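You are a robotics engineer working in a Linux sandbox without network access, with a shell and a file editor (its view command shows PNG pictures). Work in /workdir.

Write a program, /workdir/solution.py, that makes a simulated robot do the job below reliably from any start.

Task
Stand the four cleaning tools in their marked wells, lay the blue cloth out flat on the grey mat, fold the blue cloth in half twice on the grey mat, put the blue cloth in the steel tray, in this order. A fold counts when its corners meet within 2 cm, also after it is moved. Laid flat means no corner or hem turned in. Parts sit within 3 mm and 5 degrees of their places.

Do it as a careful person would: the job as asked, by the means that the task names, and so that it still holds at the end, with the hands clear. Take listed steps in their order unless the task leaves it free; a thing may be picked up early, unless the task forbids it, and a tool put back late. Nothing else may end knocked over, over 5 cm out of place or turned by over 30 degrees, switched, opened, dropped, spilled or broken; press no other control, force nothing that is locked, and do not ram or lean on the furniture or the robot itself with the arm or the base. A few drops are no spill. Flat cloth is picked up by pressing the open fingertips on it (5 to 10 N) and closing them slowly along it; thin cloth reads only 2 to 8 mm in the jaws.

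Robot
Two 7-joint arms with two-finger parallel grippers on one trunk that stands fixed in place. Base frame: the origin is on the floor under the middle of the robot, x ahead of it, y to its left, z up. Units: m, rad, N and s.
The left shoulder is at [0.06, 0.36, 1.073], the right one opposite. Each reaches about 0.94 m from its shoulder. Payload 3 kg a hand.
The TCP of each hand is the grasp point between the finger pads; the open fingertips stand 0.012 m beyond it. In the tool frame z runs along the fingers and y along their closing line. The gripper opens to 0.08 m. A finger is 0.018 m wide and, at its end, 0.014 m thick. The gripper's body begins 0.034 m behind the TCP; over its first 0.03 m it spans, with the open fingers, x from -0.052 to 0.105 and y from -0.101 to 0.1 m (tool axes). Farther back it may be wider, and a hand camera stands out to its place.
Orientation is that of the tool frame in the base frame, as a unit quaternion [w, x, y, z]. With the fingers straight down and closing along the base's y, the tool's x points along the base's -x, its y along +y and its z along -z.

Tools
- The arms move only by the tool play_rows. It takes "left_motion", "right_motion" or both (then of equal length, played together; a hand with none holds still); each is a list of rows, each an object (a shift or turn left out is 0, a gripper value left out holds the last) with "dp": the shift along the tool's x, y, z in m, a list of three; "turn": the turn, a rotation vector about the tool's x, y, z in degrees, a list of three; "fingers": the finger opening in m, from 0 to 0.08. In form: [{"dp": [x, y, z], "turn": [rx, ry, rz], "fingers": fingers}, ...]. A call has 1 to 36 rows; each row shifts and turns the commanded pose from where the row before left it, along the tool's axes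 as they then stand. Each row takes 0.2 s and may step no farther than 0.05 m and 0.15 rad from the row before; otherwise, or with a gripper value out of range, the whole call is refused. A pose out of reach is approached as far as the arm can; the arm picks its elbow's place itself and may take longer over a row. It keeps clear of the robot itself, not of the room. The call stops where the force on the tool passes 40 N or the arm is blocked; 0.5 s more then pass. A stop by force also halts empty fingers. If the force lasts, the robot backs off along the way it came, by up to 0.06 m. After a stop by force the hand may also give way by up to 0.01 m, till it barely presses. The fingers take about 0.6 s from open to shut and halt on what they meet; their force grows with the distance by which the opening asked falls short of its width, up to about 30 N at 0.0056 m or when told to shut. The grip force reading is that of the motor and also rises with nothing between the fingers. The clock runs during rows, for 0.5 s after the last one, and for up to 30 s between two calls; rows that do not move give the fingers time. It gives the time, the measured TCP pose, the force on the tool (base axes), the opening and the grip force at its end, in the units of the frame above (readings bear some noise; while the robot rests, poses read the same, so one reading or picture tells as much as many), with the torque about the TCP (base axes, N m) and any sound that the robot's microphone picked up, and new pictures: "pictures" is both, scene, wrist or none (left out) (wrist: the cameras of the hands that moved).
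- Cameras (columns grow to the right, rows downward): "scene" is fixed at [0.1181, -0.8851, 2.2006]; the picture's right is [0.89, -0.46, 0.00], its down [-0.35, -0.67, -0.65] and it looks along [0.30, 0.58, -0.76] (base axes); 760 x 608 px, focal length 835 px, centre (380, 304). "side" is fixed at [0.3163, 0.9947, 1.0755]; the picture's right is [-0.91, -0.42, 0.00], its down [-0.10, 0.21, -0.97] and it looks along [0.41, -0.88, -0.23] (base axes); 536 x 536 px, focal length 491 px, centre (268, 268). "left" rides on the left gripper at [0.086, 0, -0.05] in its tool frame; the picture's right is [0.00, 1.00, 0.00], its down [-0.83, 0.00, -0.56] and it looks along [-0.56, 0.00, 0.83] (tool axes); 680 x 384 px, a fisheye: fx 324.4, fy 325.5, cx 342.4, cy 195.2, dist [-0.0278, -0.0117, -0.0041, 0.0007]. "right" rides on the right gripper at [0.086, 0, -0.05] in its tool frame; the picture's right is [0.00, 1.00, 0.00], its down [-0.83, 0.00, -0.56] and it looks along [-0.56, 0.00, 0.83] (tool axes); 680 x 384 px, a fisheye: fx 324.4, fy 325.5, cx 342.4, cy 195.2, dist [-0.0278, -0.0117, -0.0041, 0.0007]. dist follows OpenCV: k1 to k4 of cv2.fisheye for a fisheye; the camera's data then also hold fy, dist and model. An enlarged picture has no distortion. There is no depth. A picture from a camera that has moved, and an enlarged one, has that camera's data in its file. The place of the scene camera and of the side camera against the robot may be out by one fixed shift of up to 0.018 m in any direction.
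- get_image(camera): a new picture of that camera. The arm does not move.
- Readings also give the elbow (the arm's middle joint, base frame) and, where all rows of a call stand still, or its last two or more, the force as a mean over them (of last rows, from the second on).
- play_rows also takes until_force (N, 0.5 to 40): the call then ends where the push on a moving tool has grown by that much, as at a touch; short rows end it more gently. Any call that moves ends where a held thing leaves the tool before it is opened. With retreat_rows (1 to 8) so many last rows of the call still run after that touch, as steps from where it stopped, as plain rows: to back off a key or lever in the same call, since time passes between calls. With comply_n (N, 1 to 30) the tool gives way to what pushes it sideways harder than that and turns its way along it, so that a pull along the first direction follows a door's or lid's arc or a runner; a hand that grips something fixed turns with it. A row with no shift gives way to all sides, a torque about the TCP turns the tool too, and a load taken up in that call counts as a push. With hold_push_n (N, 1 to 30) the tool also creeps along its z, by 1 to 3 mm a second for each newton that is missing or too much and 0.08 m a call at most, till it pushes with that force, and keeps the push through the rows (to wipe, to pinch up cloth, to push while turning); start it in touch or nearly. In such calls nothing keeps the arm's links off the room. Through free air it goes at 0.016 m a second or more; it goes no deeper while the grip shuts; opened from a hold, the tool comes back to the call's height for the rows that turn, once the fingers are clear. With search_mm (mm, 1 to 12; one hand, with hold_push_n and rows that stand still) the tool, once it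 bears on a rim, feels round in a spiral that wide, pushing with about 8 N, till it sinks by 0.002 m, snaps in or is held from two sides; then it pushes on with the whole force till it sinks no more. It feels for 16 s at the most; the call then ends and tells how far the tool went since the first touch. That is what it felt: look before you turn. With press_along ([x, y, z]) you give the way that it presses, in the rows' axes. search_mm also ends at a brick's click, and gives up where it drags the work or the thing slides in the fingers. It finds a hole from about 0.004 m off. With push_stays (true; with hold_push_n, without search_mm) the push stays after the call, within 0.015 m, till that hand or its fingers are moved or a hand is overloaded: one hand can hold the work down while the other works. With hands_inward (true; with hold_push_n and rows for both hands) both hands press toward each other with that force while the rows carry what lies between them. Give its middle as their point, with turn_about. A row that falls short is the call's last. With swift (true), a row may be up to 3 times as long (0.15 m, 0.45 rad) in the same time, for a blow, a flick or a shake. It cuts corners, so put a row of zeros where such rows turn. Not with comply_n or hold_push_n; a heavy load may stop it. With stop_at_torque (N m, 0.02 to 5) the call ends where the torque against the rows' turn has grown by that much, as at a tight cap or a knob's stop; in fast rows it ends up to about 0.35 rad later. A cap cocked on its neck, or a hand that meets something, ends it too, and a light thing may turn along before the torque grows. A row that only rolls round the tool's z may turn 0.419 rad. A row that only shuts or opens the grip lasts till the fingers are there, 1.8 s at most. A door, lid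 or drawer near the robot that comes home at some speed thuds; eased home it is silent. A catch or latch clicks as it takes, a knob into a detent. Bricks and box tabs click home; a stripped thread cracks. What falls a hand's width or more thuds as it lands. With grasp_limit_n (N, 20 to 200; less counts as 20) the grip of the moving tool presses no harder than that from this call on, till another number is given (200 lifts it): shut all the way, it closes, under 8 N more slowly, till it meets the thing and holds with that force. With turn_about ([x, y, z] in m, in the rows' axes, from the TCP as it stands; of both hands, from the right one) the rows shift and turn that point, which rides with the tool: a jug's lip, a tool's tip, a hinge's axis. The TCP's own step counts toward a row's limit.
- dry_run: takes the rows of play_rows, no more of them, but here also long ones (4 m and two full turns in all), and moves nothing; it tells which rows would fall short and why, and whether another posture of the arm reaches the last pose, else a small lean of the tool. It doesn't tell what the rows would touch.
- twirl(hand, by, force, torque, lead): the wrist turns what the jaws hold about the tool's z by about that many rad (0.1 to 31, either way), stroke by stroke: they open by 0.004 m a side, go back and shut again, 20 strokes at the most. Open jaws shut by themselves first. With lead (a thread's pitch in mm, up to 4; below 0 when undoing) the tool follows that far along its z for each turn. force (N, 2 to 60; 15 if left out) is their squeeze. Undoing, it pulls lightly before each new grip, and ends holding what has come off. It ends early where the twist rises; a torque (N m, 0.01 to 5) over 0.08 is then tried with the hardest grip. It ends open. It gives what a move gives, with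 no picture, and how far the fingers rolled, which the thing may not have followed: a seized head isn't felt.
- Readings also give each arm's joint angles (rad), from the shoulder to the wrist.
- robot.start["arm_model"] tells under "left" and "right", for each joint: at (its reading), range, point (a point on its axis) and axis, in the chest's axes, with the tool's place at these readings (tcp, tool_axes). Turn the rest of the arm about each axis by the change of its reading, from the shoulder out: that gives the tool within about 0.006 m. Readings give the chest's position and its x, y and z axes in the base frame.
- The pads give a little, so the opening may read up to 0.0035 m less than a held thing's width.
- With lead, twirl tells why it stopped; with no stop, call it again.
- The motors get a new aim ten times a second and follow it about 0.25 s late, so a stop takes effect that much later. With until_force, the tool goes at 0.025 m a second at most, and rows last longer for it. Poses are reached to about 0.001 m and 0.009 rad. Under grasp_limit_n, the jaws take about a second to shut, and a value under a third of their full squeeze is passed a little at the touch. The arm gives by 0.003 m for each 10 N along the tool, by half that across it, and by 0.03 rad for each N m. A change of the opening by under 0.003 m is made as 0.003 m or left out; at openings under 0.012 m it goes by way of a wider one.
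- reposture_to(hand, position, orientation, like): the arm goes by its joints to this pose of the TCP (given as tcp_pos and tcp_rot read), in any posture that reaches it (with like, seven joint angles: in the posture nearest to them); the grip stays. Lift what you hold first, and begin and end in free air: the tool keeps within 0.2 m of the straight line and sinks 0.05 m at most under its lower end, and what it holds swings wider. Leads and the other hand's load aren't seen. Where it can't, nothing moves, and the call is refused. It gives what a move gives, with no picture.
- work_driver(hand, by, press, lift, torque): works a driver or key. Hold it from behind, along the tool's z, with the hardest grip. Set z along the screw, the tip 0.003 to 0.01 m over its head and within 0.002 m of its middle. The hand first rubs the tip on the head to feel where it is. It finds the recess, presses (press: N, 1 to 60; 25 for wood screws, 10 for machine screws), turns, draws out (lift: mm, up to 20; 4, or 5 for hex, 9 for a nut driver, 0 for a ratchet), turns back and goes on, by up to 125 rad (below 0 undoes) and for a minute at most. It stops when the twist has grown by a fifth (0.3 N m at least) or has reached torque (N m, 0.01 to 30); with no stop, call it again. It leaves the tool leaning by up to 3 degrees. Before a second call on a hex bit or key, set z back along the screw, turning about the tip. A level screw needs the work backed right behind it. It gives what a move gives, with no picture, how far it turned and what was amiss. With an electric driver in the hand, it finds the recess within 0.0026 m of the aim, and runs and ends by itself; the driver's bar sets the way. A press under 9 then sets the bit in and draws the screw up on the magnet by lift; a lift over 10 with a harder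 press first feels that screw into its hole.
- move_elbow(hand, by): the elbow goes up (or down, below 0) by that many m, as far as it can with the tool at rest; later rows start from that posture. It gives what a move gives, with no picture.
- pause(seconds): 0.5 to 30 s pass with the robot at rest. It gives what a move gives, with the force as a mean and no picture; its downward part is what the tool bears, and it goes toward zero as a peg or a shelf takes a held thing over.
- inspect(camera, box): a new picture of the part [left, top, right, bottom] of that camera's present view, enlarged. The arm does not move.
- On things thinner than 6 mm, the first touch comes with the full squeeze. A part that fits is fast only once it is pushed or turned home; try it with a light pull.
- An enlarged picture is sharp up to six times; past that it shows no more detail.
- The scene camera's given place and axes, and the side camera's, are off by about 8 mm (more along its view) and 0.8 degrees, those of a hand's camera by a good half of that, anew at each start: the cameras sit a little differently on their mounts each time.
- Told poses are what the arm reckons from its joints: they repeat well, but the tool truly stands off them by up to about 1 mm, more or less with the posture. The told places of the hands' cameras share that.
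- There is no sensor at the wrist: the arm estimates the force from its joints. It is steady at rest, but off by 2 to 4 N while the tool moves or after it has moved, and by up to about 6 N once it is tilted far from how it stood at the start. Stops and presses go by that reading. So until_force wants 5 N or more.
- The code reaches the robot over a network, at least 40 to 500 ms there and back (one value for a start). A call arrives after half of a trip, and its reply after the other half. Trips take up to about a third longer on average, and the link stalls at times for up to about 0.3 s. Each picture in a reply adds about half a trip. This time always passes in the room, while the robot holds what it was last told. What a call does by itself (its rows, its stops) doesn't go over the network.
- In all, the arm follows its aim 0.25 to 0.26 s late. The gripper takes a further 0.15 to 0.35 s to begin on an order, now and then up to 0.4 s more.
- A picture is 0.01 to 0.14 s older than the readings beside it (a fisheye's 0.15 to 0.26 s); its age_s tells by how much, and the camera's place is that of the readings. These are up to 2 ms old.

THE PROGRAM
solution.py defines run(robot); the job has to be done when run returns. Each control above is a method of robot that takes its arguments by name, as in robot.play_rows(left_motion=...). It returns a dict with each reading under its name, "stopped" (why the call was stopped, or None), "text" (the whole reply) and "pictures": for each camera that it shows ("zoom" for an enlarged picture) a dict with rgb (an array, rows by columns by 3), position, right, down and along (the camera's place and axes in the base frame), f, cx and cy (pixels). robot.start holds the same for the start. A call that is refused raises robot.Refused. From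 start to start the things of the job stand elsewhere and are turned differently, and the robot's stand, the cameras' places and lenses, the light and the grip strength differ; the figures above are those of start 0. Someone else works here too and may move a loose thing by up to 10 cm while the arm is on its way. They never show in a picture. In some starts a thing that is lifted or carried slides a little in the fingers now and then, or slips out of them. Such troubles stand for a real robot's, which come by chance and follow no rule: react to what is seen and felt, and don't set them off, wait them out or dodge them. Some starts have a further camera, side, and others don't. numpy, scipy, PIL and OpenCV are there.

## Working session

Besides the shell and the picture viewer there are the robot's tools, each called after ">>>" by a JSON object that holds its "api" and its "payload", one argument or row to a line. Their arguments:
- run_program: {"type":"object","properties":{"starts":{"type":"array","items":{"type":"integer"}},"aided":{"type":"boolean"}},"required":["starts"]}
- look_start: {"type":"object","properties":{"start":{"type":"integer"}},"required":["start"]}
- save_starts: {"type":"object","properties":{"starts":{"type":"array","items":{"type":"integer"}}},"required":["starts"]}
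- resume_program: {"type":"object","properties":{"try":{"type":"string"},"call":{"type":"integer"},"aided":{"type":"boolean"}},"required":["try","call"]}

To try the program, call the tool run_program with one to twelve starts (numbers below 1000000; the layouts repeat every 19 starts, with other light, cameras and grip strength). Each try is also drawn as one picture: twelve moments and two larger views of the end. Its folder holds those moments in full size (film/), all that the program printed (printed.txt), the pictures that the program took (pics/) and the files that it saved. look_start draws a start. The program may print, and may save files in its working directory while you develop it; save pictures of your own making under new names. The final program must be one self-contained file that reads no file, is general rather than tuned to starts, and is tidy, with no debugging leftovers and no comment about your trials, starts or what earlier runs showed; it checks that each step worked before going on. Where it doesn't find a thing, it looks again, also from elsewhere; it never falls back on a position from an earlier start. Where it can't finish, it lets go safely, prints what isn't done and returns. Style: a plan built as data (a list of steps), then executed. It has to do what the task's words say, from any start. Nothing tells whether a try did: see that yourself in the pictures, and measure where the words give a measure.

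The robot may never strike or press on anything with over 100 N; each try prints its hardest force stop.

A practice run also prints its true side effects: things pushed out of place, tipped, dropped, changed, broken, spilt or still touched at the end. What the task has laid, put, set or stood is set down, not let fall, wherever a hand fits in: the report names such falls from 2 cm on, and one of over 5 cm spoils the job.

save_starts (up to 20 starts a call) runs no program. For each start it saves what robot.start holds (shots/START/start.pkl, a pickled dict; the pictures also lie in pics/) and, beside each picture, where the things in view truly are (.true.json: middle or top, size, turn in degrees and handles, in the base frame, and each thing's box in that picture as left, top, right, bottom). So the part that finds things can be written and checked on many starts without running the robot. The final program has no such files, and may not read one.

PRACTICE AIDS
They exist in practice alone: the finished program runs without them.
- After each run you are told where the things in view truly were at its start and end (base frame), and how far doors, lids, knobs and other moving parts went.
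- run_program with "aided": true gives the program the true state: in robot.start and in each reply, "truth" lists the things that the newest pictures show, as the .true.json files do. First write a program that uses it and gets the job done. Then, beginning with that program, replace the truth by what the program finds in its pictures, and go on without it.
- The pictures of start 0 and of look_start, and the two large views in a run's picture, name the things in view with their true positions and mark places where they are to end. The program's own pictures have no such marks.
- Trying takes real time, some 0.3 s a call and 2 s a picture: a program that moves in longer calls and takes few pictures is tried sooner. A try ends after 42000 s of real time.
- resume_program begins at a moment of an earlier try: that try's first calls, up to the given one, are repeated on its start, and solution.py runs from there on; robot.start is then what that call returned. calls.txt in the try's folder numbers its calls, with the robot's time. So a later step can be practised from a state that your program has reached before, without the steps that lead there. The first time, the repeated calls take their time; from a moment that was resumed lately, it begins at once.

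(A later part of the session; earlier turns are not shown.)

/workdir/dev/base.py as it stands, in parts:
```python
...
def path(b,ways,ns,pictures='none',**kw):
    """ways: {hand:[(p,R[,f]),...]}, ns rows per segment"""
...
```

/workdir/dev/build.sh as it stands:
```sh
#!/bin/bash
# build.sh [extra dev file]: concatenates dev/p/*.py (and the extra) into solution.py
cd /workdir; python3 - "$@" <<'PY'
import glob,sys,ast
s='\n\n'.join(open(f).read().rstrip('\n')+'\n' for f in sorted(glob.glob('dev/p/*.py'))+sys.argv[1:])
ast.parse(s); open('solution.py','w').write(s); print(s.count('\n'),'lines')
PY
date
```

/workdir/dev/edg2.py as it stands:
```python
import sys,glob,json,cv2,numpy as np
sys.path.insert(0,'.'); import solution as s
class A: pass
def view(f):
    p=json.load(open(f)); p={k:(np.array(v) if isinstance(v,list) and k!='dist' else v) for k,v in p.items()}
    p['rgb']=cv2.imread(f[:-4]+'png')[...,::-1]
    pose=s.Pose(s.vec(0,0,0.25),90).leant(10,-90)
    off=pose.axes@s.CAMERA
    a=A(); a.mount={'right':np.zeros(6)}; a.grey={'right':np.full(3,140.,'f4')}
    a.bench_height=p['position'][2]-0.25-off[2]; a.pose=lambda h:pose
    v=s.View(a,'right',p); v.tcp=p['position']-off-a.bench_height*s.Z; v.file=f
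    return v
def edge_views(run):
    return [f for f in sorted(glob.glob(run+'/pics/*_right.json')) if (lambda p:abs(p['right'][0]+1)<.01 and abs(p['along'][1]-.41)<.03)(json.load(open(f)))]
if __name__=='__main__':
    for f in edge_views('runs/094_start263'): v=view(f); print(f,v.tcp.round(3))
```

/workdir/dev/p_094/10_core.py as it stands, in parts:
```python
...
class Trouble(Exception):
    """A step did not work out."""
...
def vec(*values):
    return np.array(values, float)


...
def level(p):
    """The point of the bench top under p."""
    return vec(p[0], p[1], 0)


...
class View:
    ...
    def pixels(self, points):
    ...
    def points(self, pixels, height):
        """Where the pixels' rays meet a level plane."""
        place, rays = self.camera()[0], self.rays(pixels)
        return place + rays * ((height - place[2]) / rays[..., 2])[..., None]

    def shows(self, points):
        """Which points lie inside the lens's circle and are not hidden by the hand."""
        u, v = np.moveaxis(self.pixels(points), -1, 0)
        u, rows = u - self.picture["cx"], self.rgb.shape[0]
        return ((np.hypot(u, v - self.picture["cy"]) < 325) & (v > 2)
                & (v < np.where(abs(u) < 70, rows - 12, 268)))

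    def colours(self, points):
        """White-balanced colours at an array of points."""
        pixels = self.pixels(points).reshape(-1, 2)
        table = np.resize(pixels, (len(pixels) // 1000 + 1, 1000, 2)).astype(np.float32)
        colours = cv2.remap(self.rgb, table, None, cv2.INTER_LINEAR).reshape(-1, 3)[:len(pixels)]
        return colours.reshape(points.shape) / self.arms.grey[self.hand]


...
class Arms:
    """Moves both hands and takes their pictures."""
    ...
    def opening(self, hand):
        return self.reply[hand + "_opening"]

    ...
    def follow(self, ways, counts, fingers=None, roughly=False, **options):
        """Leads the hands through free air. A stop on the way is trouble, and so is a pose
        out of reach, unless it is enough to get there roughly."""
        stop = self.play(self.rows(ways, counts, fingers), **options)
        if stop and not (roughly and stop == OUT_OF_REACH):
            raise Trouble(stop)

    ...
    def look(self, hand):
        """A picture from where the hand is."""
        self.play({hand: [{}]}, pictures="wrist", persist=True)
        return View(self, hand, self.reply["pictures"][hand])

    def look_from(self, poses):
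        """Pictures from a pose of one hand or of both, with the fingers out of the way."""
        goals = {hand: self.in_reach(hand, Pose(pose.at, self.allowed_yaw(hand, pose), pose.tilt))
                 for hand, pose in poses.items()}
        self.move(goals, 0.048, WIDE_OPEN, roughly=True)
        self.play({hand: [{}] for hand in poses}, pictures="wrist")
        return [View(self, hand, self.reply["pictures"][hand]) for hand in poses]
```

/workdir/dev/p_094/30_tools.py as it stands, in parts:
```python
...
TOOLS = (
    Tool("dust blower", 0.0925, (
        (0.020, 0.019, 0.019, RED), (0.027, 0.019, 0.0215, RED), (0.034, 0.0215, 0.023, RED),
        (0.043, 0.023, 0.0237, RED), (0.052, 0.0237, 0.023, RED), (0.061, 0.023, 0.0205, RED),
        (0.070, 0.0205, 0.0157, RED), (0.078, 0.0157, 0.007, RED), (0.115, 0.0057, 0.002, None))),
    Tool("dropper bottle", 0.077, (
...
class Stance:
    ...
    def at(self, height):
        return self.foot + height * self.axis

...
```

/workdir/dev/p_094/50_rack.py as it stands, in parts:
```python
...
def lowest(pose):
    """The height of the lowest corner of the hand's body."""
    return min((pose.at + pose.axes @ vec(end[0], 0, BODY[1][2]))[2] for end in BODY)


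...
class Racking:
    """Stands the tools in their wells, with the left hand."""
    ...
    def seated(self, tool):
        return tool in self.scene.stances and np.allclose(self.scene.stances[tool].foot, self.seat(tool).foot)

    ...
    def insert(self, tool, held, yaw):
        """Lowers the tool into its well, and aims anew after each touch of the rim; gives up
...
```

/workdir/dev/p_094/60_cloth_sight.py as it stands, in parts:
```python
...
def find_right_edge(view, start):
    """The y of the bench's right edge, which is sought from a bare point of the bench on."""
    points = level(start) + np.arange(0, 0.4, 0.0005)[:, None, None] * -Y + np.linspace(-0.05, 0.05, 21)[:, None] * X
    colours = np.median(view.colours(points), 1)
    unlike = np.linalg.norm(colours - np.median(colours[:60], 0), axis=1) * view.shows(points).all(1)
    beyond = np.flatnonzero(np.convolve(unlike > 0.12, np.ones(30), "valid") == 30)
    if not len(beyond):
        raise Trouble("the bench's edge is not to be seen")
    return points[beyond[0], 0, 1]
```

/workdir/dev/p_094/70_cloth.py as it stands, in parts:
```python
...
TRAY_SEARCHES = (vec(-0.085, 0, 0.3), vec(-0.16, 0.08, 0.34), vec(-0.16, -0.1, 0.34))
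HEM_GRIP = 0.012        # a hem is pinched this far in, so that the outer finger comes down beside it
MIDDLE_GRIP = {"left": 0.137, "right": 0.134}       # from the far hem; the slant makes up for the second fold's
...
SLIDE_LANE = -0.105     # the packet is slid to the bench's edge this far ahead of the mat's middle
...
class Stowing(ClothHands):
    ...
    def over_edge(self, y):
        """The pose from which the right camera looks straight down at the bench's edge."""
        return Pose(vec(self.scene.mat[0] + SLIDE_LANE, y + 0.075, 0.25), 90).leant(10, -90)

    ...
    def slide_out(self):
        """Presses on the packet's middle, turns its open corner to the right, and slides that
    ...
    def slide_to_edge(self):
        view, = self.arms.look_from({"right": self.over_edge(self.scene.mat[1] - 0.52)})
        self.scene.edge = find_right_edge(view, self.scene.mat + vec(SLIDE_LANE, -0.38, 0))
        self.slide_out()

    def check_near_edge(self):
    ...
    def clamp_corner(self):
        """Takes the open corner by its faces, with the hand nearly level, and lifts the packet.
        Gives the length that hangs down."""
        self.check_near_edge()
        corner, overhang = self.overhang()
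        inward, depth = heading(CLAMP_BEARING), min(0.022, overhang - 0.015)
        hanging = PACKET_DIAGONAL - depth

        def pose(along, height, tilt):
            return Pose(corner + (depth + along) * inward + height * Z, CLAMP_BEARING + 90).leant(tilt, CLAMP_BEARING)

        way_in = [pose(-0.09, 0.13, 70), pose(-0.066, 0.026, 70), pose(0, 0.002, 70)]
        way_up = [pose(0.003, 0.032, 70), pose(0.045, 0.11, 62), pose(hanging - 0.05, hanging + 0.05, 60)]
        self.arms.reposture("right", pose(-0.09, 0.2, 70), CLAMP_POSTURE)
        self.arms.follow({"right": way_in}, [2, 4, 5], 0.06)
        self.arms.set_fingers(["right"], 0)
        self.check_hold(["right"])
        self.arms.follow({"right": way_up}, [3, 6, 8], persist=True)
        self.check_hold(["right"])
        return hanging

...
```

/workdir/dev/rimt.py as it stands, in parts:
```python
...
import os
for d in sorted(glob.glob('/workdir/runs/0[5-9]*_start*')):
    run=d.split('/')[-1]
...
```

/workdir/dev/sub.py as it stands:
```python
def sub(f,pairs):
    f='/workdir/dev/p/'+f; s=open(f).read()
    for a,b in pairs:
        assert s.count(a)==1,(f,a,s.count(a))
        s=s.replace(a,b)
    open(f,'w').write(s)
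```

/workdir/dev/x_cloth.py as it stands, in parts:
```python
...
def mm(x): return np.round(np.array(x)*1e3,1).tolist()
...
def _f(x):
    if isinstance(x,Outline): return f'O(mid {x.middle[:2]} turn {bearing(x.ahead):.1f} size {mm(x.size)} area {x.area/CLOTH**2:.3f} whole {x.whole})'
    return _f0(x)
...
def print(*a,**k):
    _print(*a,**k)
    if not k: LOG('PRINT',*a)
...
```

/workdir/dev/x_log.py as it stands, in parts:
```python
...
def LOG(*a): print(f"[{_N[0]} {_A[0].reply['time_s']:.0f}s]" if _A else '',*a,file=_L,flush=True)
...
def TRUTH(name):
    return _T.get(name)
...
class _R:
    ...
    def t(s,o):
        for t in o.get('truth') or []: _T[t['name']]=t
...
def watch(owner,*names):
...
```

```bash
cd /workdir; python3 - <<'E'
import sys; sys.path.insert(0,'dev')
from edg2 import *
v=view('runs/094_start263/pics/379_right.png'[:-3]+'json')
start=s.vec(0.564,0.065-0.38,0)
pts=s.level(start)+np.arange(0,0.4,0.005)[:,None,None]*-s.Y+np.linspace(-0.05,0.05,21)[:,None]*s.X
col=np.median(v.colours(pts),1)
for p,c,sh in zip(pts[:,0,1],col,v.shows(pts).all(1)): print('%.3f'%p,c.round(2),sh)
im=cv2.imread('runs/094_start263/pics/379_right.png')
for q in v.pixels(pts[::4,::10]).reshape(-1,2): cv2.circle(im,(int(q[0]),int(q[1])),1,(0,0,255),-1)
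cv2.imwrite('dev/o.jpg',cv2.resize(im,None,fx=1.6,fy=1.6))
E
```

```text
-0.315 [0.42 0.4  0.35] True
-0.320 [0.42 0.39 0.35] True
-0.325 [0.42 0.4  0.35] True
-0.330 [0.43 0.4  0.35] True
-0.335 [0.42 0.41 0.35] True
-0.340 [0.45 0.42 0.37] True
-0.345 [0.47 0.43 0.39] True
-0.350 [0.47 0.44 0.39] True
-0.355 [0.51 0.48 0.42] True
-0.360 [0.51 0.48 0.42] True
-0.365 [0.49 0.47 0.41] True
-0.370 [0.51 0.48 0.43] True
-0.375 [0.51 0.48 0.42] True
-0.380 [0.51 0.48 0.42] True
-0.385 [0.52 0.48 0.42] True
-0.390 [0.52 0.49 0.43] True
-0.395 [0.52 0.49 0.44] True
-0.400 [0.52 0.49 0.43] True
-0.405 [0.5  0.48 0.42] True
-0.410 [0.52 0.48 0.43] True
-0.415 [0.51 0.48 0.42] True
-0.420 [0.52 0.49 0.44] True
-0.425 [0.52 0.49 0.44] True
-0.430 [0.55 0.51 0.45] True
-0.435 [0.55 0.51 0.46] True
-0.440 [0.54 0.5  0.45] True
-0.445 [0.55 0.52 0.46] True
-0.450 [0.55 0.51 0.44] True
-0.455 [0.56 0.52 0.46] True
-0.460 [0.56 0.54 0.47] True
-0.465 [0.56 0.52 0.46] True
-0.470 [0.82 0.7  0.5 ] True
-0.475 [1.17 0.97 0.69] True
-0.480 [1.18 0.97 0.69] True
-0.485 [1.23 1.04 0.71] True
-0.490 [1.27 1.06 0.72] True
-0.495 [1.3  1.09 0.75] True
-0.500 [1.36 1.14 0.78] True
-0.505 [1.32 1.12 0.77] True
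-0.510 [1.32 1.1  0.76] True
-0.515 [0.56 0.46 0.31] False
-0.520 [0. 0. 0.] False
-0.525 [0. 0. 0.] False
-0.530 [0. 0. 0.] False
-0.535 [0. 0. 0.] False
-0.540 [0. 0. 0.] False
-0.545 [0. 0. 0.] False
-0.550 [0. 0. 0.] False
-0.555 [0. 0. 0.] False
-0.560 [0. 0. 0.] False
-0.565 [0. 0. 0.] False
-0.570 [0. 0. 0.] False
-0.575 [0. 0. 0.] False
-0.580 [0. 0. 0.] False
-0.585 [0. 0. 0.] False
-0.590 [0. 0. 0.] False
-0.595 [0. 0. 0.] False
-0.600 [0. 0. 0.] False
-0.605 [0. 0. 0.] False
-0.610 [0. 0. 0.] False
-0.615 [0. 0. 0.] False
-0.620 [0. 0. 0.] False
-0.625 [0. 0. 0.] False
-0.630 [0. 0. 0.] False
-0.635 [0. 0. 0.] False
-0.640 [0. 0. 0.] False
-0.645 [0. 0. 0.] False
-0.650 [0. 0. 0.] False
-0.655 [0. 0. 0.] False
-0.660 [0. 0. 0.] False
-0.665 [0. 0. 0.] False
-0.670 [0. 0. 0.] False
-0.675 [0. 0. 0.] False
-0.680 [0. 0. 0.] False
-0.685 [0. 0. 0.] False
-0.690 [0. 0. 0.] False
-0.695 [0. 0. 0.] False
-0.700 [0. 0. 0.] False
-0.705 [0. 0. 0.] False
-0.710 [0. 0. 0.] False
```

View /workdir/dev/o.jpg

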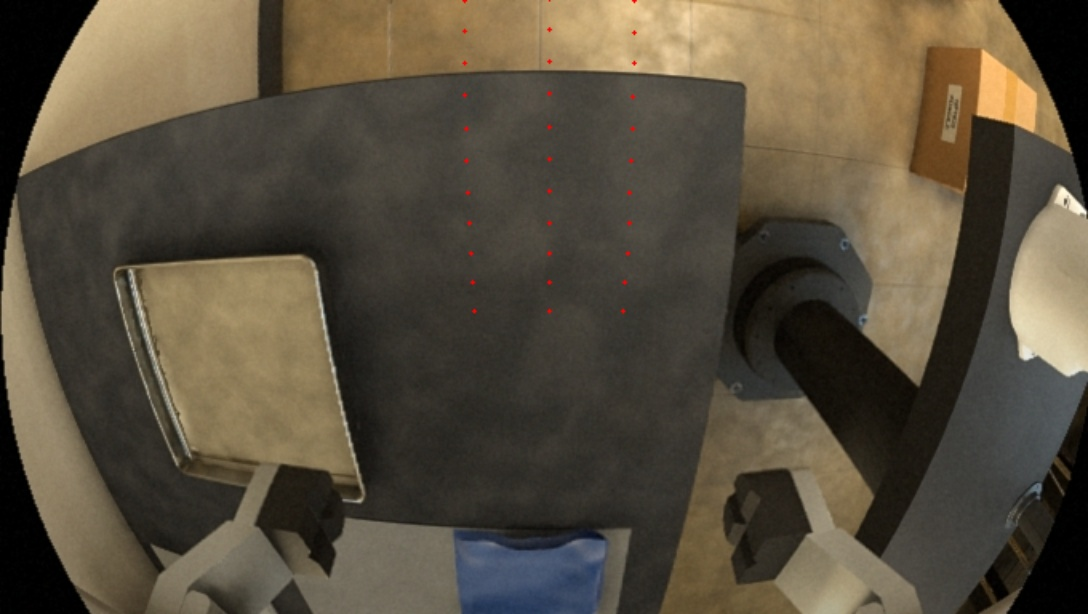

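```bash
cd /workdir; cat > dev/edg3.py <<'E'
import sys; sys.path.insert(0,'dev')
from edg2 import *
from scipy.ndimage import gaussian_filter1d
rows=[]
for run in sorted(glob.glob('runs/0[5-9]*_start*')):
    fs=edge_views(run)
    if not fs: continue
    try: v=view(fs[0])
    except Exception as e: continue
    matx=v.tcp[0]+0.105; maty=v.tcp[1]-0.075+0.52
    if min(abs(maty-np.array([.065,.115,.165])))>0.004: continue
    start=s.vec(matx-0.105,maty-0.38,0)
    pts=s.level(start)+np.arange(0,0.4,0.0005)[:,None,None]*-s.Y+np.linspace(-0.05,0.05,21)[:,None]*s.X
    col=np.log(np.median(v.colours(pts),1)+0.05); sh=v.shows(pts).all(1)
    g=np.linalg.norm(gaussian_filter1d(col,2,axis=0,order=1),axis=1)*5*(np.convolve(sh,np.ones(17),'same')==17)
    y=pts[:,0,1]-maty
    near=abs(y+0.535)<0.012
    try: old=s.find_right_edge(v,start)-maty
    except Exception: old=np.nan
    print(run[5:],'old %.4f new %.4f'%(old,y[near][g[near].argmax()]),'step %.2f before %.2f after %.2f'%(g[near].max(),g[y>-0.523].max(),g[y<-0.547].max()),'bench',np.exp(col[200]).round(2),'floor',np.exp(col[340]).round(2))
E
python3 dev/edg3.py > /tmp/e3.txt; wc -l /tmp/e3.txt; sort -k7 -n /tmp/e3.txt | head -8; echo; sort -k9 -n -r /tmp/e3.txt | head -5; echo;  sort -k11 -n -r /tmp/e3.txt | head -5; awk '{d=$3-$5; print d}' /tmp/e3.txt | sort -n | awk '{a[NR]=$1} END{print a[1],a[int(NR*.1)],a[int(NR/2)],a[int(NR*.9)],a[NR-1],a[NR]}'; awk '{print $5}' /tmp/e3.txt | sort -n | awk '{a[NR]=$1} END{print a[1],a[int(NR*.1)],a[int(NR/2)],a[int(NR*.9)],a[NR]}'
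```

```text
102 /tmp/e3.txt
067_start100 old -0.5005 new -0.5420 step 0.04 before 0.29 after 0.16 bench [0.45 0.64 0.97] floor [1.08 0.9  0.64]
066_start100 old -0.4150 new -0.5400 step 0.07 before 0.25 after 0.16 bench [0.46 0.66 1.  ] floor [1.11 0.93 0.66]
087_start245 old -0.5355 new -0.5350 step 0.65 before 0.05 after 0.05 bench [0.57 0.54 0.49] floor [0.95 0.8  0.58]
075_start85 old -0.5270 new -0.5270 step 0.66 before 0.05 after 0.04 bench [0.56 0.56 0.54] floor [1.07 0.94 0.72]
086_start230 old -0.5305 new -0.5305 step 0.69 before 0.04 after 0.06 bench [0.65 0.61 0.53] floor [1.11 0.91 0.63]
087_start241 old -0.5380 new -0.5385 step 0.70 before 0.05 after 0.05 bench [0.55 0.49 0.44] floor [1.03 0.82 0.58]
086_start224 old -0.5330 new -0.5330 step 0.71 before 0.05 after 0.06 bench [0.54 0.51 0.46] floor [1.01 0.85 0.61]
076_start211 old -0.5285 new -0.5285 step 0.73 before 0.06 after 0.11 bench [0.49 0.47 0.42] floor [0.86 0.74 0.54]

067_start100 old -0.5005 new -0.5420 step 0.04 before 0.29 after 0.16 bench [0.45 0.64 0.97] floor [1.08 0.9  0.64]
066_start100 old -0.4150 new -0.5400 step 0.07 before 0.25 after 0.16 bench [0.46 0.66 1.  ] floor [1.11 0.93 0.66]
094_start254 old -0.5345 new -0.5360 step 1.42 before 0.08 after 0.06 bench [0.51 0.48 0.43] floor [1.08 0.91 0.64]
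085_start217 old -0.5390 new -0.5390 step 0.96 before 0.08 after 0.06 bench [0.57 0.54 0.48] floor [1.14 0.97 0.68]
085_start213 old -0.5400 new -0.5395 step 0.78 before 0.08 after 0.12 bench [0.48 0.45 0.42] floor [0.83 0.7  0.53]

053_start61 old -0.5450 new -0.5465 step 1.06 before 0.06 after 0.65 bench [0.48 0.45 0.39] floor [0.8  0.66 0.45]
067_start100 old -0.5005 new -0.5420 step 0.04 before 0.29 after 0.16 bench [0.45 0.64 0.97] floor [1.08 0.9  0.64]
066_start100 old -0.4150 new -0.5400 step 0.07 before 0.25 after 0.16 bench [0.46 0.66 1.  ] floor [1.11 0.93 0.66]
085_start213 old -0.5400 new -0.5395 step 0.78 before 0.08 after 0.12 bench [0.48 0.45 0.42] floor [0.83 0.7  0.53]
086_start231 old -0.5410 new -0.5410 step 0.89 before 0.04 after 0.11 bench [0.47 0.46 0.41] floor [0.83 0.69 0.5 ]
-0.0005 0 0 0.0015 0.1045 0.125
-0.5465 -0.5415 -0.5360 -0.5305 -0.5270
```

```bash
cd /workdir; sed -n 50,100p runs/094_start263/calls.txt | awk '{printf "%s:%s ", $1,$2}'; echo; cat dev/x_log.py; cat dev/x_drop.py dev/x_h.py; ls runs/094_start263/pics | grep png | sed -n 20,60p | tr '\n' ' '
```

```text
50:104.0 51:105.0 52:107.1 53:108.1 54:111.6 55:112.6 56:124.0 57:125.0 58:126.0 59:129.3 60:130.3 61:133.5 62:134.5 63:141.5 64:145.9 65:148.9 66:149.9 67:151.6 68:152.6 69:157.8 70:159.2 71:161.0 72:168.1 73:169.4 74:170.6 75:172.4 76:175.7 77:176.6 78:177.6 79:180.3 80:182.0 81:185.6 82:186.6 83:194.4 84:195.4 85:196.4 86:200.1 87:201.1 88:203.1 89:204.0 90:211.8 91:212.8 92:213.8 93:217.1 94:218.1 95:221.1 96:222.1 97:227.8 98:230.7 99:236.0 100:236.9 
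import pickle,traceback,functools
np.set_printoptions(precision=4,suppress=True,linewidth=200)
_L=open('log.txt','w'); _J=open('joints.txt','w'); _A=[]; _V=[]; _N=[0]
def LOG(*a): print(f"[{_N[0]} {_A[0].reply['time_s']:.0f}s]" if _A else '',*a,file=_L,flush=True)
def _f(x):
    if isinstance(x,Tool): return x.name
    if isinstance(x,Pose): return f'P({x.at} y{x.yaw:.0f} t{x.tilt[:2].round(1)})'
    if isinstance(x,Stance): return f'S({x.foot} {np.round(x.axis,3)})' if x.foot.ndim==1 else 'Ss'
    if isinstance(x,View): return f'V{x.n}'
    if isinstance(x,(tuple,list)): return '('+', '.join(_f(y) for y in x[:6])+')'
    if isinstance(x,dict): return '{'+', '.join(f'{_f(k)}:{_f(y)}' for k,y in x.items())+'}'
    if isinstance(x,(float,np.floating)): return f'{x:.4f}'
    if isinstance(x,np.ndarray): return str(x) if x.size<9 else 'arr'
    if isinstance(x,(str,int,bool,np.bool_)) or x is None: return str(x)
    return '.'
def TRUTH(name):
    return _T.get(name)
_T={}
class _R:
    def __init__(s,r): s.r=r; s.start=r.start; s.Refused=r.Refused; s.t(r.start)
    def t(s,o):
        for t in o.get('truth') or []: _T[t['name']]=t
    def __getattr__(s,n):
        f=getattr(s.r,n)
        def g(**k):
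            _N[0]+=1; o=f(**k); s.t(o)
            if 'left_joint angles' in o: _J.write(f"{_N[0]} {n} {np.round(o['left_joint angles'],2).tolist()} {np.round(o['right_joint angles'],2).tolist()}\n"); _J.flush()
            if o.get('stopped'): LOG('   STOP',o['stopped'][:110])
            for l in o['text'].split('\n'):
                if 'sound' in l.lower() or 'short' in l or 'reach' in l or 'heard' in l: LOG('   TEXT',l[:200])
            return o
        return g
def watch(owner,*names):
    for n in names:
        f=owner[n] if isinstance(owner,dict) else getattr(owner,n)
        def mk(f,n):
            @functools.wraps(f)
            def g(*a,**k):
                try: r=f(*a,**k)
                except Trouble as e: LOG(n,_f(a),'TROUBLE',e); raise
                x=''
                for t in a:
                    if isinstance(t,Tool) and TRUTH(t.name): x=f" | true {TRUTH(t.name)['centre']} tilt {TRUTH(t.name).get('tilt')}"
                LOG(n,_f([y for y in a if _f(y)!='.']),'->',_f(r),x); return r
            return g
        if isinstance(owner,dict): owner[n]=mk(f,n)
        else: setattr(owner,n,mk(f,n))
_vi=View.__init__
def _vinit(s,arms,hand,picture):
    _vi(s,arms,hand,picture); s.n=_N[0]
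    _V.append(dict(n=s.n,hand=hand,pic={k:v for k,v in picture.items() if k!='rgb'},axes=s.tool_axes,at=arms.pose(hand).at,yaw=arms.pose(hand).yaw,mount=dict(arms.mount),grey=dict(arms.grey),bench=arms.bench_height,opening=arms.opening(hand),truth=dict(_T)))
View.__init__=_vinit
_ai=Arms.__init__
def _ainit(s,robot): _ai(s,_R(robot)); _A.append(s)
Arms.__init__=_ainit
def guarded(f,*a):
    try: f(*a)
    except Exception as e: LOG(traceback.format_exc()); print('EXC',repr(e))
    pickle.dump(_V,open('views.pkl','wb'))
_rng=[]; _todo=[]
_ins=Racking.insert
def _insert(s,tool,held,yaw):
    if not _rng:
        _rng.append(np.random.default_rng(int(s.arms.robot.start['left_tcp_pos'][0]*1e4)+SEED))
        _todo.extend(_rng[0].choice([t.name for t in TOOLS],2,replace=False))
    if tool.name in _todo:
        _todo.remove(tool.name); r=_rng[0]; off=r.uniform(*OFF)*heading(r.uniform(0,360))
        s.arms.move({'left':setting_pose(s.seat(tool),held,yaw).moved(0.032*Z+off)},0.015)
        s.arms.set_fingers(['left'],s.arms.opening('left')+0.006)
        LOG('DROPPED',tool.name,mm(off))
        raise Trouble('dropped '+tool.name)
    return _ins(s,tool,held,yaw)
Racking.insert=_insert
SEED=0; OFF=(0.002,0.012)
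_nt=Racking.note
def _note2(s,tool,views,grid):
    r=_nt(s,tool,views,grid); st=s.scene.stances.get(tool); t=TRUTH(tool.name)
    LOG('note',tool.name,len(views),r and (mm(st.at(tool.length/2)+.74*Z),int(np.degrees(np.arccos(st.axis[2]))),s.seated(tool)),'true',t and (mm(t['centre']),t['tilt']))
    return r
Racking.note=_note2
def run(robot): guarded(_run,robot)
SKIP=['camera','cloth','corner']
_fh=fit_held
def fit_held(view,tool,pose,held):
    r=_fh(view,tool,pose,held); g=r.in_room(pose)[None]; t=TRUTH(tool.name)
    LOG('HELD',tool.name,f'V{view.n}','open',view.arms.opening('left'),'change',mm(r.foot-held.foot),'paint',np.round([paint_match(view,tool,g,h)[0] for h in((0,.03),(0,.05))],2),'mid',mm(g[0].at(tool.length/2)+.74*Z),'true',t and mm(t['centre']),t and t.get('tilt'))
    _H.append((view.n,tool.name,held.foot,held.axis,r.foot,r.axis)); pickle.dump(_H,open('held.pkl','wb'))
    return r
_H=[]
_c=Racking.carry
def _carry(s,tool,*a):
    o=s.arms.opening('left'); _c(s,tool,*a); LOG('carried',tool.name,o,s.arms.opening('left'),s.arms.reply['left_grasp_force'])
Racking.carry=_carry
watch(Racking,'take','rescue','let_go')
069_left.png 072_left.png 076_left.png 078_left.png 081_left.png 086_left.png 101_left.png 104_left.png 106_left.png 110_left.png 112_left.png 114_left.png 118_left.png 120_left.png 122_left.png 127_left.png 142_left.png 144_left.png 147_left.png 149_left.png 163_left.png 171_left.png 173_left.png 180_left.png 182_left.png 194_left.png 196_left.png 198_left.png 202_left.png 204_left.png 206_left.png 209_left.png 212_left.png 214_left.png 216_left.png 229_left.png 240_left.png 242_left.png 245_left.png 248_left.png 250_left.png 
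```

```bash
cd /workdir; cat dev/sub.py; cat dev/x_cloth.py; python3 - <<'E'
import sys; sys.path.insert(0,'dev')
from sub import sub
sub('60_cloth_sight.py',[('''    """The y of the bench's right edge, which is sought from a bare point of the bench on."""
''','''    """The y of the bench's right edge, or None: it is the first sharp change of colour to the
    right of a bare point of the bench. Shadows change the colour only slowly."""
'''),
('''    colours = np.median(view.colours(points), 1)
    unlike = np.linalg.norm(colours - np.median(colours[:60], 0), axis=1) * view.shows(points).all(1)
    beyond = np.flatnonzero(np.convolve(unlike > 0.12, np.ones(30), "valid") == 30)
    if not len(beyond):
        raise Trouble("the bench's edge is not to be seen")
    return points[beyond[0], 0, 1]
''','''    colours = np.log(np.median(view.colours(points), 1) + 0.05)
    in_sight = np.convolve(view.shows(points).all(1), np.ones(17), "same") == 17
    change = np.linalg.norm(gaussian_filter1d(colours, 2, axis=0, order=1), axis=1) * in_sight
    sharp = np.flatnonzero(change > 0.06)
    return points[sharp[0] + change[sharp[0]:][:10].argmax(), 0, 1] if len(sharp) else None
''')])
sub('70_cloth.py',[('''        view, = self.arms.look_from({"right": self.over_edge(self.scene.mat[1] - 0.52)})
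        self.scene.edge = find_right_edge(view, self.scene.mat + vec(SLIDE_LANE, -0.38, 0))
        self.slide_out()
''','''        for y in EDGE_SEARCHES:
            view, = self.arms.look_from({"right": self.over_edge(self.scene.mat[1] + y)})
            self.scene.edge = find_right_edge(view, self.scene.mat + vec(SLIDE_LANE, y + 0.14, 0))
            if self.scene.edge is not None:
                return self.slide_out()
        raise Trouble("the bench's edge is not to be seen")
'''),
('''HEM_GRIP = 0.012 ''','''EDGE_SEARCHES = (-0.52, -0.6, -0.44)    # where the bench's right edge is sought, in y from the mat's middle
HEM_GRIP = 0.012 '''),
('''        way_in = [pose(-0.09, 0.13, 70), pose(-0.066, 0.026, 70), pose(0, 0.002, 70)]
''',''),
('''        self.arms.follow({"right": way_in}, [2, 4, 5], 0.06)
''','''        self.arms.follow({"right": [pose(-0.09, 0.13, 70), pose(-0.066, 0.026, 70)]}, [2, 4], 0.06)
        self.arms.follow({"right": [pose(0, 0.002, 70)]}, [14], until_force=15)
''')])
E
dev/build.sh; python3 - <<'E'
import sys; sys.path.insert(0,'/workdir/dev')
import os; os.chdir('/workdir')
from edg2 import *
r=[]
for run in sorted(glob.glob('runs/0[7-9]*_start*')):
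    fs=edge_views(run)
    if not fs: continue
    v=view(fs[0]); matx=v.tcp[0]+0.105; maty=v.tcp[1]-0.075+0.52
    if min(abs(maty-np.array([.065,.115,.165])))>0.004: continue
    e=s.find_right_edge(v,s.vec(matx-0.105,maty-0.38,0)); r.append(np.nan if e is None else e-maty)
print(len(r),np.round(np.percentile(r,[0,10,50,90,100]),4))
E
```

```text
def sub(f,pairs):
    f='/workdir/dev/p/'+f; s=open(f).read()
    for a,b in pairs:
        assert s.count(a)==1,(f,a,s.count(a))
        s=s.replace(a,b)
    open(f,'w').write(s)
def TC():
    t=TRUTH('blue cloth'); return np.array(t['own_corners'])-[0,0,0.74] if t else np.zeros((4,3))
def mm(x): return np.round(np.array(x)*1e3,1).tolist()
def gap(C,pairs): return mm([np.linalg.norm(C[a]-C[b]) for a,b in pairs])
_f0=_f
def _f(x):
    if isinstance(x,Outline): return f'O(mid {x.middle[:2]} turn {bearing(x.ahead):.1f} size {mm(x.size)} area {x.area/CLOTH**2:.3f} whole {x.whole})'
    return _f0(x)
def _note(s,*v):
    C=TC(); LOG('NOTE',_f(v),'| true',mm(C)); _S.append((v[0],_N[0],C,s.scene.cloth.rim.astype('f4'),s.scene.mat,[x for x in v[1:] if not isinstance(x,Outline)])); pickle.dump(_S,open('notes.pkl','wb'))
_S=[]
import inspect
_see=ClothHands.see
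def _seew(s,*a,**k):
    r=_see(s,*a,**k); names=[f.function for f in inspect.stack()[1:5]]
    kind=next((k for n,k in (('check_flat','flat'),('check_half','half'),('see_packet','packet'),('check_in_tray','packet')) if n in names),None)
    if kind: _note(s,kind,*([r.is_full_square(),round(r.area/CLOTH**2,3)] if kind=='flat' else []))
    return r
ClothHands.see=_seew
_fc=find_cloth
def find_cloth(v,*a):
    r=_fc(v,*a); C=TC()
    LOG('find_cloth',_f(v),_f(r),'| true corners to rim',mm([r.inside(c) for c in C]) if r else None,'sides',gap(C,[(0,1),(1,2),(2,3),(3,0)]),'diag',gap(C,[(0,2),(1,3)]),'z',mm(C[:,2])); return r
_nh=Outline.near_hem
def _near(s):
    e,n=_nh(s); C=TC(); LOG('   hem',mm([min((c-e[h] for c in C),key=np.linalg.norm) for h in HANDS])); return e,n
Outline.near_hem=_near
_p=ClothHands.pinch
def _pinch(s,g,*a,**k):
    _p(s,g,*a,**k); LOG('   pinched',[(s.arms.opening(h),round(s.arms.pose(h).at[2],4)) for h in g])
ClothHands.pinch=_pinch
watch(globals(),'find_tray','find_right_edge')
watch(Stowing,'clamp_corner')
_mp=make_plan
def make_plan(robot):
    P=_mp(robot)
    for st in P:
        def mk(st,f):
            def g(): LOG('=====',st.goal); return f()
            return g
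        st.action=mk(st,st.action)
    return [st for st in P if not any(k in st.goal for k in SKIP)]
SKIP=[]
_print=print
def print(*a,**k):
    _print(*a,**k)
    if not k: LOG('PRINT',*a)
_run=run
def run(robot):
    guarded(_run,robot); C=TC()
    if C.any(): print('END gap',max(gap(C,itertools.combinations(range(4),2))))
watch(Folding,'off_middle')
watch(Stowing,'overhang')
1735 lines
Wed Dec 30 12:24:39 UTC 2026
78 [-0.543  -0.5405 -0.5358 -0.53   -0.527 ]
```

```bash
cd /workdir; cat > dev/x_stop.py <<'E'
_play=Arms.play
def _play2(s,rows,*a,**k):
    r=_play(s,rows,*a,**k)
    if r:
        for h in rows:
            LOG('   AT',h,_f(s.pose(h)),'of',len(rows[h]),'force',np.round(s.reply[h+'_force'],1),'torque',np.round(s.reply[h+'_torque'],2),'open',s.opening(h),'lowest',round(lowest(s.pose(h)),4),'joints',np.round(s.reply[h+'_joint angles'],2),'elbow',s.reply[h+'_elbow'])
        s.look(list(rows)[0]); LOG('   TRUE',[(t.name[:5],mm(TRUTH(t.name)['centre']),TRUTH(t.name).get('tilt')) for t in TOOLS if TRUTH(t.name)])
    return r
if LOOK_AT_STOPS: Arms.play=_play2
else:
    def _play3(s,rows,*a,**k):
        r=_play(s,rows,*a,**k)
        if r:
            for h in rows: LOG('   AT',h,_f(s.pose(h)),'of',len(rows[h]),'force',np.round(s.reply[h+'_force'],1),'torque',np.round(s.reply[h+'_torque'],2),'open',s.opening(h),'lowest',round(lowest(s.pose(h)),4),'joints',np.round(s.reply[h+'_joint angles'],2),'elbow',s.reply[h+'_elbow'])
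        return r
    Arms.play=_play3
_tr=Racking.travel
def _travel(s,goal,*a):
    LOG('  travel',_f(s.pose),'->',_f(goal),'lowest',round(lowest(goal),4)); return _tr(s,goal,*a)
Racking.travel=_travel
_nt=Racking.note
def _note2(s,tool,views,grid):
    r=_nt(s,tool,views,grid); st=s.scene.stances.get(tool); t=TRUTH(tool.name)
    LOG('note',tool.name,len(views),r and (mm(st.at(tool.length/2)+.74*Z),int(np.degrees(np.arccos(st.axis[2]))),s.seated(tool)),'true',t and (mm(t['centre']),t['tilt']))
    return r
Racking.note=_note2
watch(Racking,'take','rescue','let_go','sight')
E
sed -i '1i LOOK_AT_STOPS=False' dev/x_stop.py; dev/build.sh dev/x_log.py dev/x_cloth.py dev/x_stop.py; python3 dev/smoke.py
```

```text
1881 lines
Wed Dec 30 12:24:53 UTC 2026
The job is done.
104 calls 196 s
```

>>> {"api": "run_program", "payload": {
  "starts": [262,263],
  "aided": true
}}

```text
start 262: the program ran to its end; ended at 470 s after 194 calls; force stops 0; side effects: none; picture: runs/095_start262/film.png
truly, at the start (base frame, m): dust blower middle [0.574, 0.466, 0.797], turned -129.0 degrees; dropper bottle middle [0.662, 0.485, 0.785], turned -38.0 degrees; swab tube middle [0.71, 0.428, 0.789], turned -74.0 degrees; lens brush middle [0.731, 0.468, 0.791], turned -92.0 degrees; blue cloth middle [0.546, -0.241, 0.746], its own corners [[0.464, -0.341, 0.741], [0.613, -0.4, 0.741], [0.55, -0.159, 0.749], [0.495, -0.079, 0.741]], 51% lying open; grey mat top [0.668, 0.115, 0.742], turned -90.0 degrees; steel tray top [0.813, -0.21, 0.744], turned -90.0 degrees
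truly, at the end (base frame, m): dust blower middle [0.775, 0.346, 0.803], turned -129.0 degrees; dropper bottle middle [0.702, 0.346, 0.791], turned 97.0 degrees; swab tube middle [0.633, 0.346, 0.795], turned -74.0 degrees; lens brush middle [0.572, 0.345, 0.798], turned -75.0 degrees; blue cloth middle [0.809, -0.205, 0.75], its own corners [[0.747, -0.137, 0.745], [0.75, -0.141, 0.746], [0.746, -0.14, 0.747], [0.744, -0.15, 0.749]], 25% lying open; grey mat top [0.668, 0.115, 0.742], turned -90.0 degrees; steel tray top [0.813, -0.21, 0.744], turned -90.0 degrees; thumb nut middle [0.668, 0.648, 0.746], turned 90.0 degrees; steel tray middle [0.813, -0.21, 0.752], turned -90.0 degrees; thumb nut middle [0.738, 0.648, 0.746], turned 90.0 degrees
The job is done.
END gap 13.9

start 263: the program ran to its end; ended at 447 s after 201 calls; force stops 0; side effects: none; picture: runs/095_start263/film.png
truly, at the start (base frame, m): dust blower middle [0.798, 0.401, 0.797], turned -98.0 degrees; dropper bottle middle [0.574, 0.422, 0.785], turned -39.0 degrees; swab tube middle [0.715, 0.408, 0.789], turned -115.0 degrees; lens brush middle [0.655, 0.399, 0.791], turned -92.0 degrees; blue cloth middle [0.564, -0.316, 0.746], its own corners [[0.494, -0.426, 0.741], [0.649, -0.465, 0.741], [0.557, -0.234, 0.748], [0.493, -0.161, 0.741]], 51% lying open; grey mat top [0.668, 0.065, 0.742], turned -90.0 degrees; steel tray top [0.813, -0.26, 0.744], turned -90.0 degrees; thumb nut middle [0.668, 0.598, 0.746], turned 90.0 degrees; thumb nut middle [0.738, 0.598, 0.746], turned 90.0 degrees; steel tray middle [0.813, -0.26, 0.752], turned -90.0 degrees; thumb nut middle [0.808, 0.598, 0.746], turned 90.0 degrees; leaflet middle [1.01, 0.24, 0.873], turned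 -92.0 degrees; glass trap chamber middle [0.883, 0.598, 0.775], turned -90.0 degrees; cooling plate middle [0.693, 0.698, 0.745], turned -90.0 degrees
truly, at the end (base frame, m): dust blower middle [0.775, 0.295, 0.803], turned -100.0 degrees; dropper bottle middle [0.701, 0.295, 0.791], turned -38.0 degrees; swab tube middle [0.633, 0.295, 0.795], turned -100.0 degrees; lens brush middle [0.572, 0.295, 0.798], turned -16.0 degrees; blue cloth middle [0.811, -0.26, 0.752], its own corners [[0.752, -0.19, 0.746], [0.753, -0.192, 0.747], [0.748, -0.192, 0.749], [0.752, -0.206, 0.749]], 25% lying open; grey mat top [0.668, 0.065, 0.742], turned -90.0 degrees; steel tray top [0.813, -0.26, 0.744], turned -90.0 degrees; thumb nut middle [0.668, 0.598, 0.746], turned 90.0 degrees; steel tray middle [0.813, -0.26, 0.752], turned -90.0 degrees; thumb nut middle [0.738, 0.598, 0.746], turned 90.0 degrees
The job is done.
END gap 16.3
```

```bash
cd /workdir; cat > solution.py <<'E'
def run(robot):
    print(robot.start["text"][:1500])
    for c in ("left", "scene"):
        r = robot.get_image(camera=c)
        print([(t["name"], t["centre"], t.get("tilt")) for t in r.get("truth", []) if t["name"] in ("lens brush", "swab tube")])
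E
```

```text
(no output)
```

>>> {"api": "resume_program", "payload": {
  "try": "094_start263",
  "call": 72,
  "aided": true
}}

```text
start 263: the program ran to its end; ended at 169 s after 2 calls; force stops 1, the hardest at 40 N; side effects: ck brush is still touched; picture: runs/096_start263/film.png
truly, at the start (base frame, m): dust blower middle [0.798, 0.401, 0.797], turned -98.0 degrees; dropper bottle middle [0.574, 0.422, 0.785], turned -39.0 degrees; swab tube middle [0.715, 0.408, 0.789], turned -115.0 degrees; lens brush middle [0.655, 0.399, 0.791], turned -92.0 degrees; blue cloth middle [0.564, -0.316, 0.746], its own corners [[0.494, -0.426, 0.741], [0.649, -0.465, 0.741], [0.557, -0.234, 0.748], [0.493, -0.161, 0.741]], 51% lying open; grey mat top [0.668, 0.065, 0.742], turned -90.0 degrees; steel tray top [0.813, -0.26, 0.744], turned -90.0 degrees; thumb nut middle [0.668, 0.598, 0.746], turned 90.0 degrees; thumb nut middle [0.738, 0.598, 0.746], turned 90.0 degrees; steel tray middle [0.813, -0.26, 0.752], turned -90.0 degrees; thumb nut middle [0.808, 0.598, 0.746], turned 90.0 degrees; leaflet middle [1.01, 0.24, 0.873], turned -92.0 degrees; glass trap chamber middle [0.883, 0.598, 0.775], turned -90.0 degrees; cooling plate middle [0.693, 0.698, 0.745], turned -90.0 degrees
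truly, at the end (base frame, m): dust blower middle [0.798, 0.401, 0.797], turned -98.0 degrees; dropper bottle middle [0.702, 0.296, 0.791], turned -39.0 degrees; swab tube middle [0.684, 0.411, 0.752], turned -30.0 degrees; lens brush middle [0.627, 0.066, 0.782], turned 137.0 degrees; blue cloth middle [0.564, -0.316, 0.746], its own corners [[0.494, -0.426, 0.741], [0.649, -0.465, 0.741], [0.557, -0.234, 0.748], [0.493, -0.161, 0.741]], 51% lying open; grey mat top [0.668, 0.065, 0.742], turned -90.0 degrees; steel tray top [0.813, -0.26, 0.744], turned -90.0 degrees; steel tray middle [0.813, -0.26, 0.752], turned -90.0 degrees; leaflet middle [1.01, 0.24, 0.873], turned -92.0 degrees
time_s: 168.1
left_tcp_pos: [0.6306, 0.0899, 0.7881]
left_tcp_rot: [0.196, -0.47, 0.785, -0.352]
left_force: [2.2, 0.7, 1.7]
left_torque: [0.11, 0.35, -0.33]
left_opening: 0.0147
left_grasp_force: 26.9
left_joint angles: [1.25, 0.871, -0.754, 2.002, 2.597, 0.478, -0.517]
left_elbow: [0.2019, 0.112, 1.2301]
right_tcp_pos: [0.4007, -0.3587, 1.1198]
right_tcp_rot: [0.0, 0.0, 1.0, 0.001]
right_force: [-0.2, -0.5, -0.3]
right_torque: [0.12, -0.06, 0.15]
right_opening: 0.08
right_grasp_force: 0.0
right_joint angles: [0.145, -0.696, -0.119, 2.581, -0.079, 1.255, 0.079]
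right_elbow: [-0.077, -0.3901, 1.368]
left joints allow a turn about the tool's z of: [4.014, -3.316]
chest position: [0.0, -0.0001, 1.073]
chest axes: [[1.0, 0.0, -0.0001], [0.0, 1.0, 0.0001], [0.0001, -0.0001, 1.0]]
stops so far: 1, the hardest at 40 N
stopped in row 24 (left hand): the force on the tool passed its limit at 40 N (the readings are from after the stop); the commanded pose is now the measured one
[('swab tube', [0.684, 0.411, 0.752], 89), ('lens brush', [0.627, 0.067, 0.782], 89)]
[('swab tube', [0.684, 0.411, 0.752], 89), ('lens brush', [0.626, 0.066, 0.782], 89)]
```

```bash
cd /workdir; ls runs/096_start263/pics; dev/build.sh
```

```text
097_left.json
097_left.png
098_scene.json
098_scene.png
1735 lines
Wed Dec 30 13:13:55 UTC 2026
```

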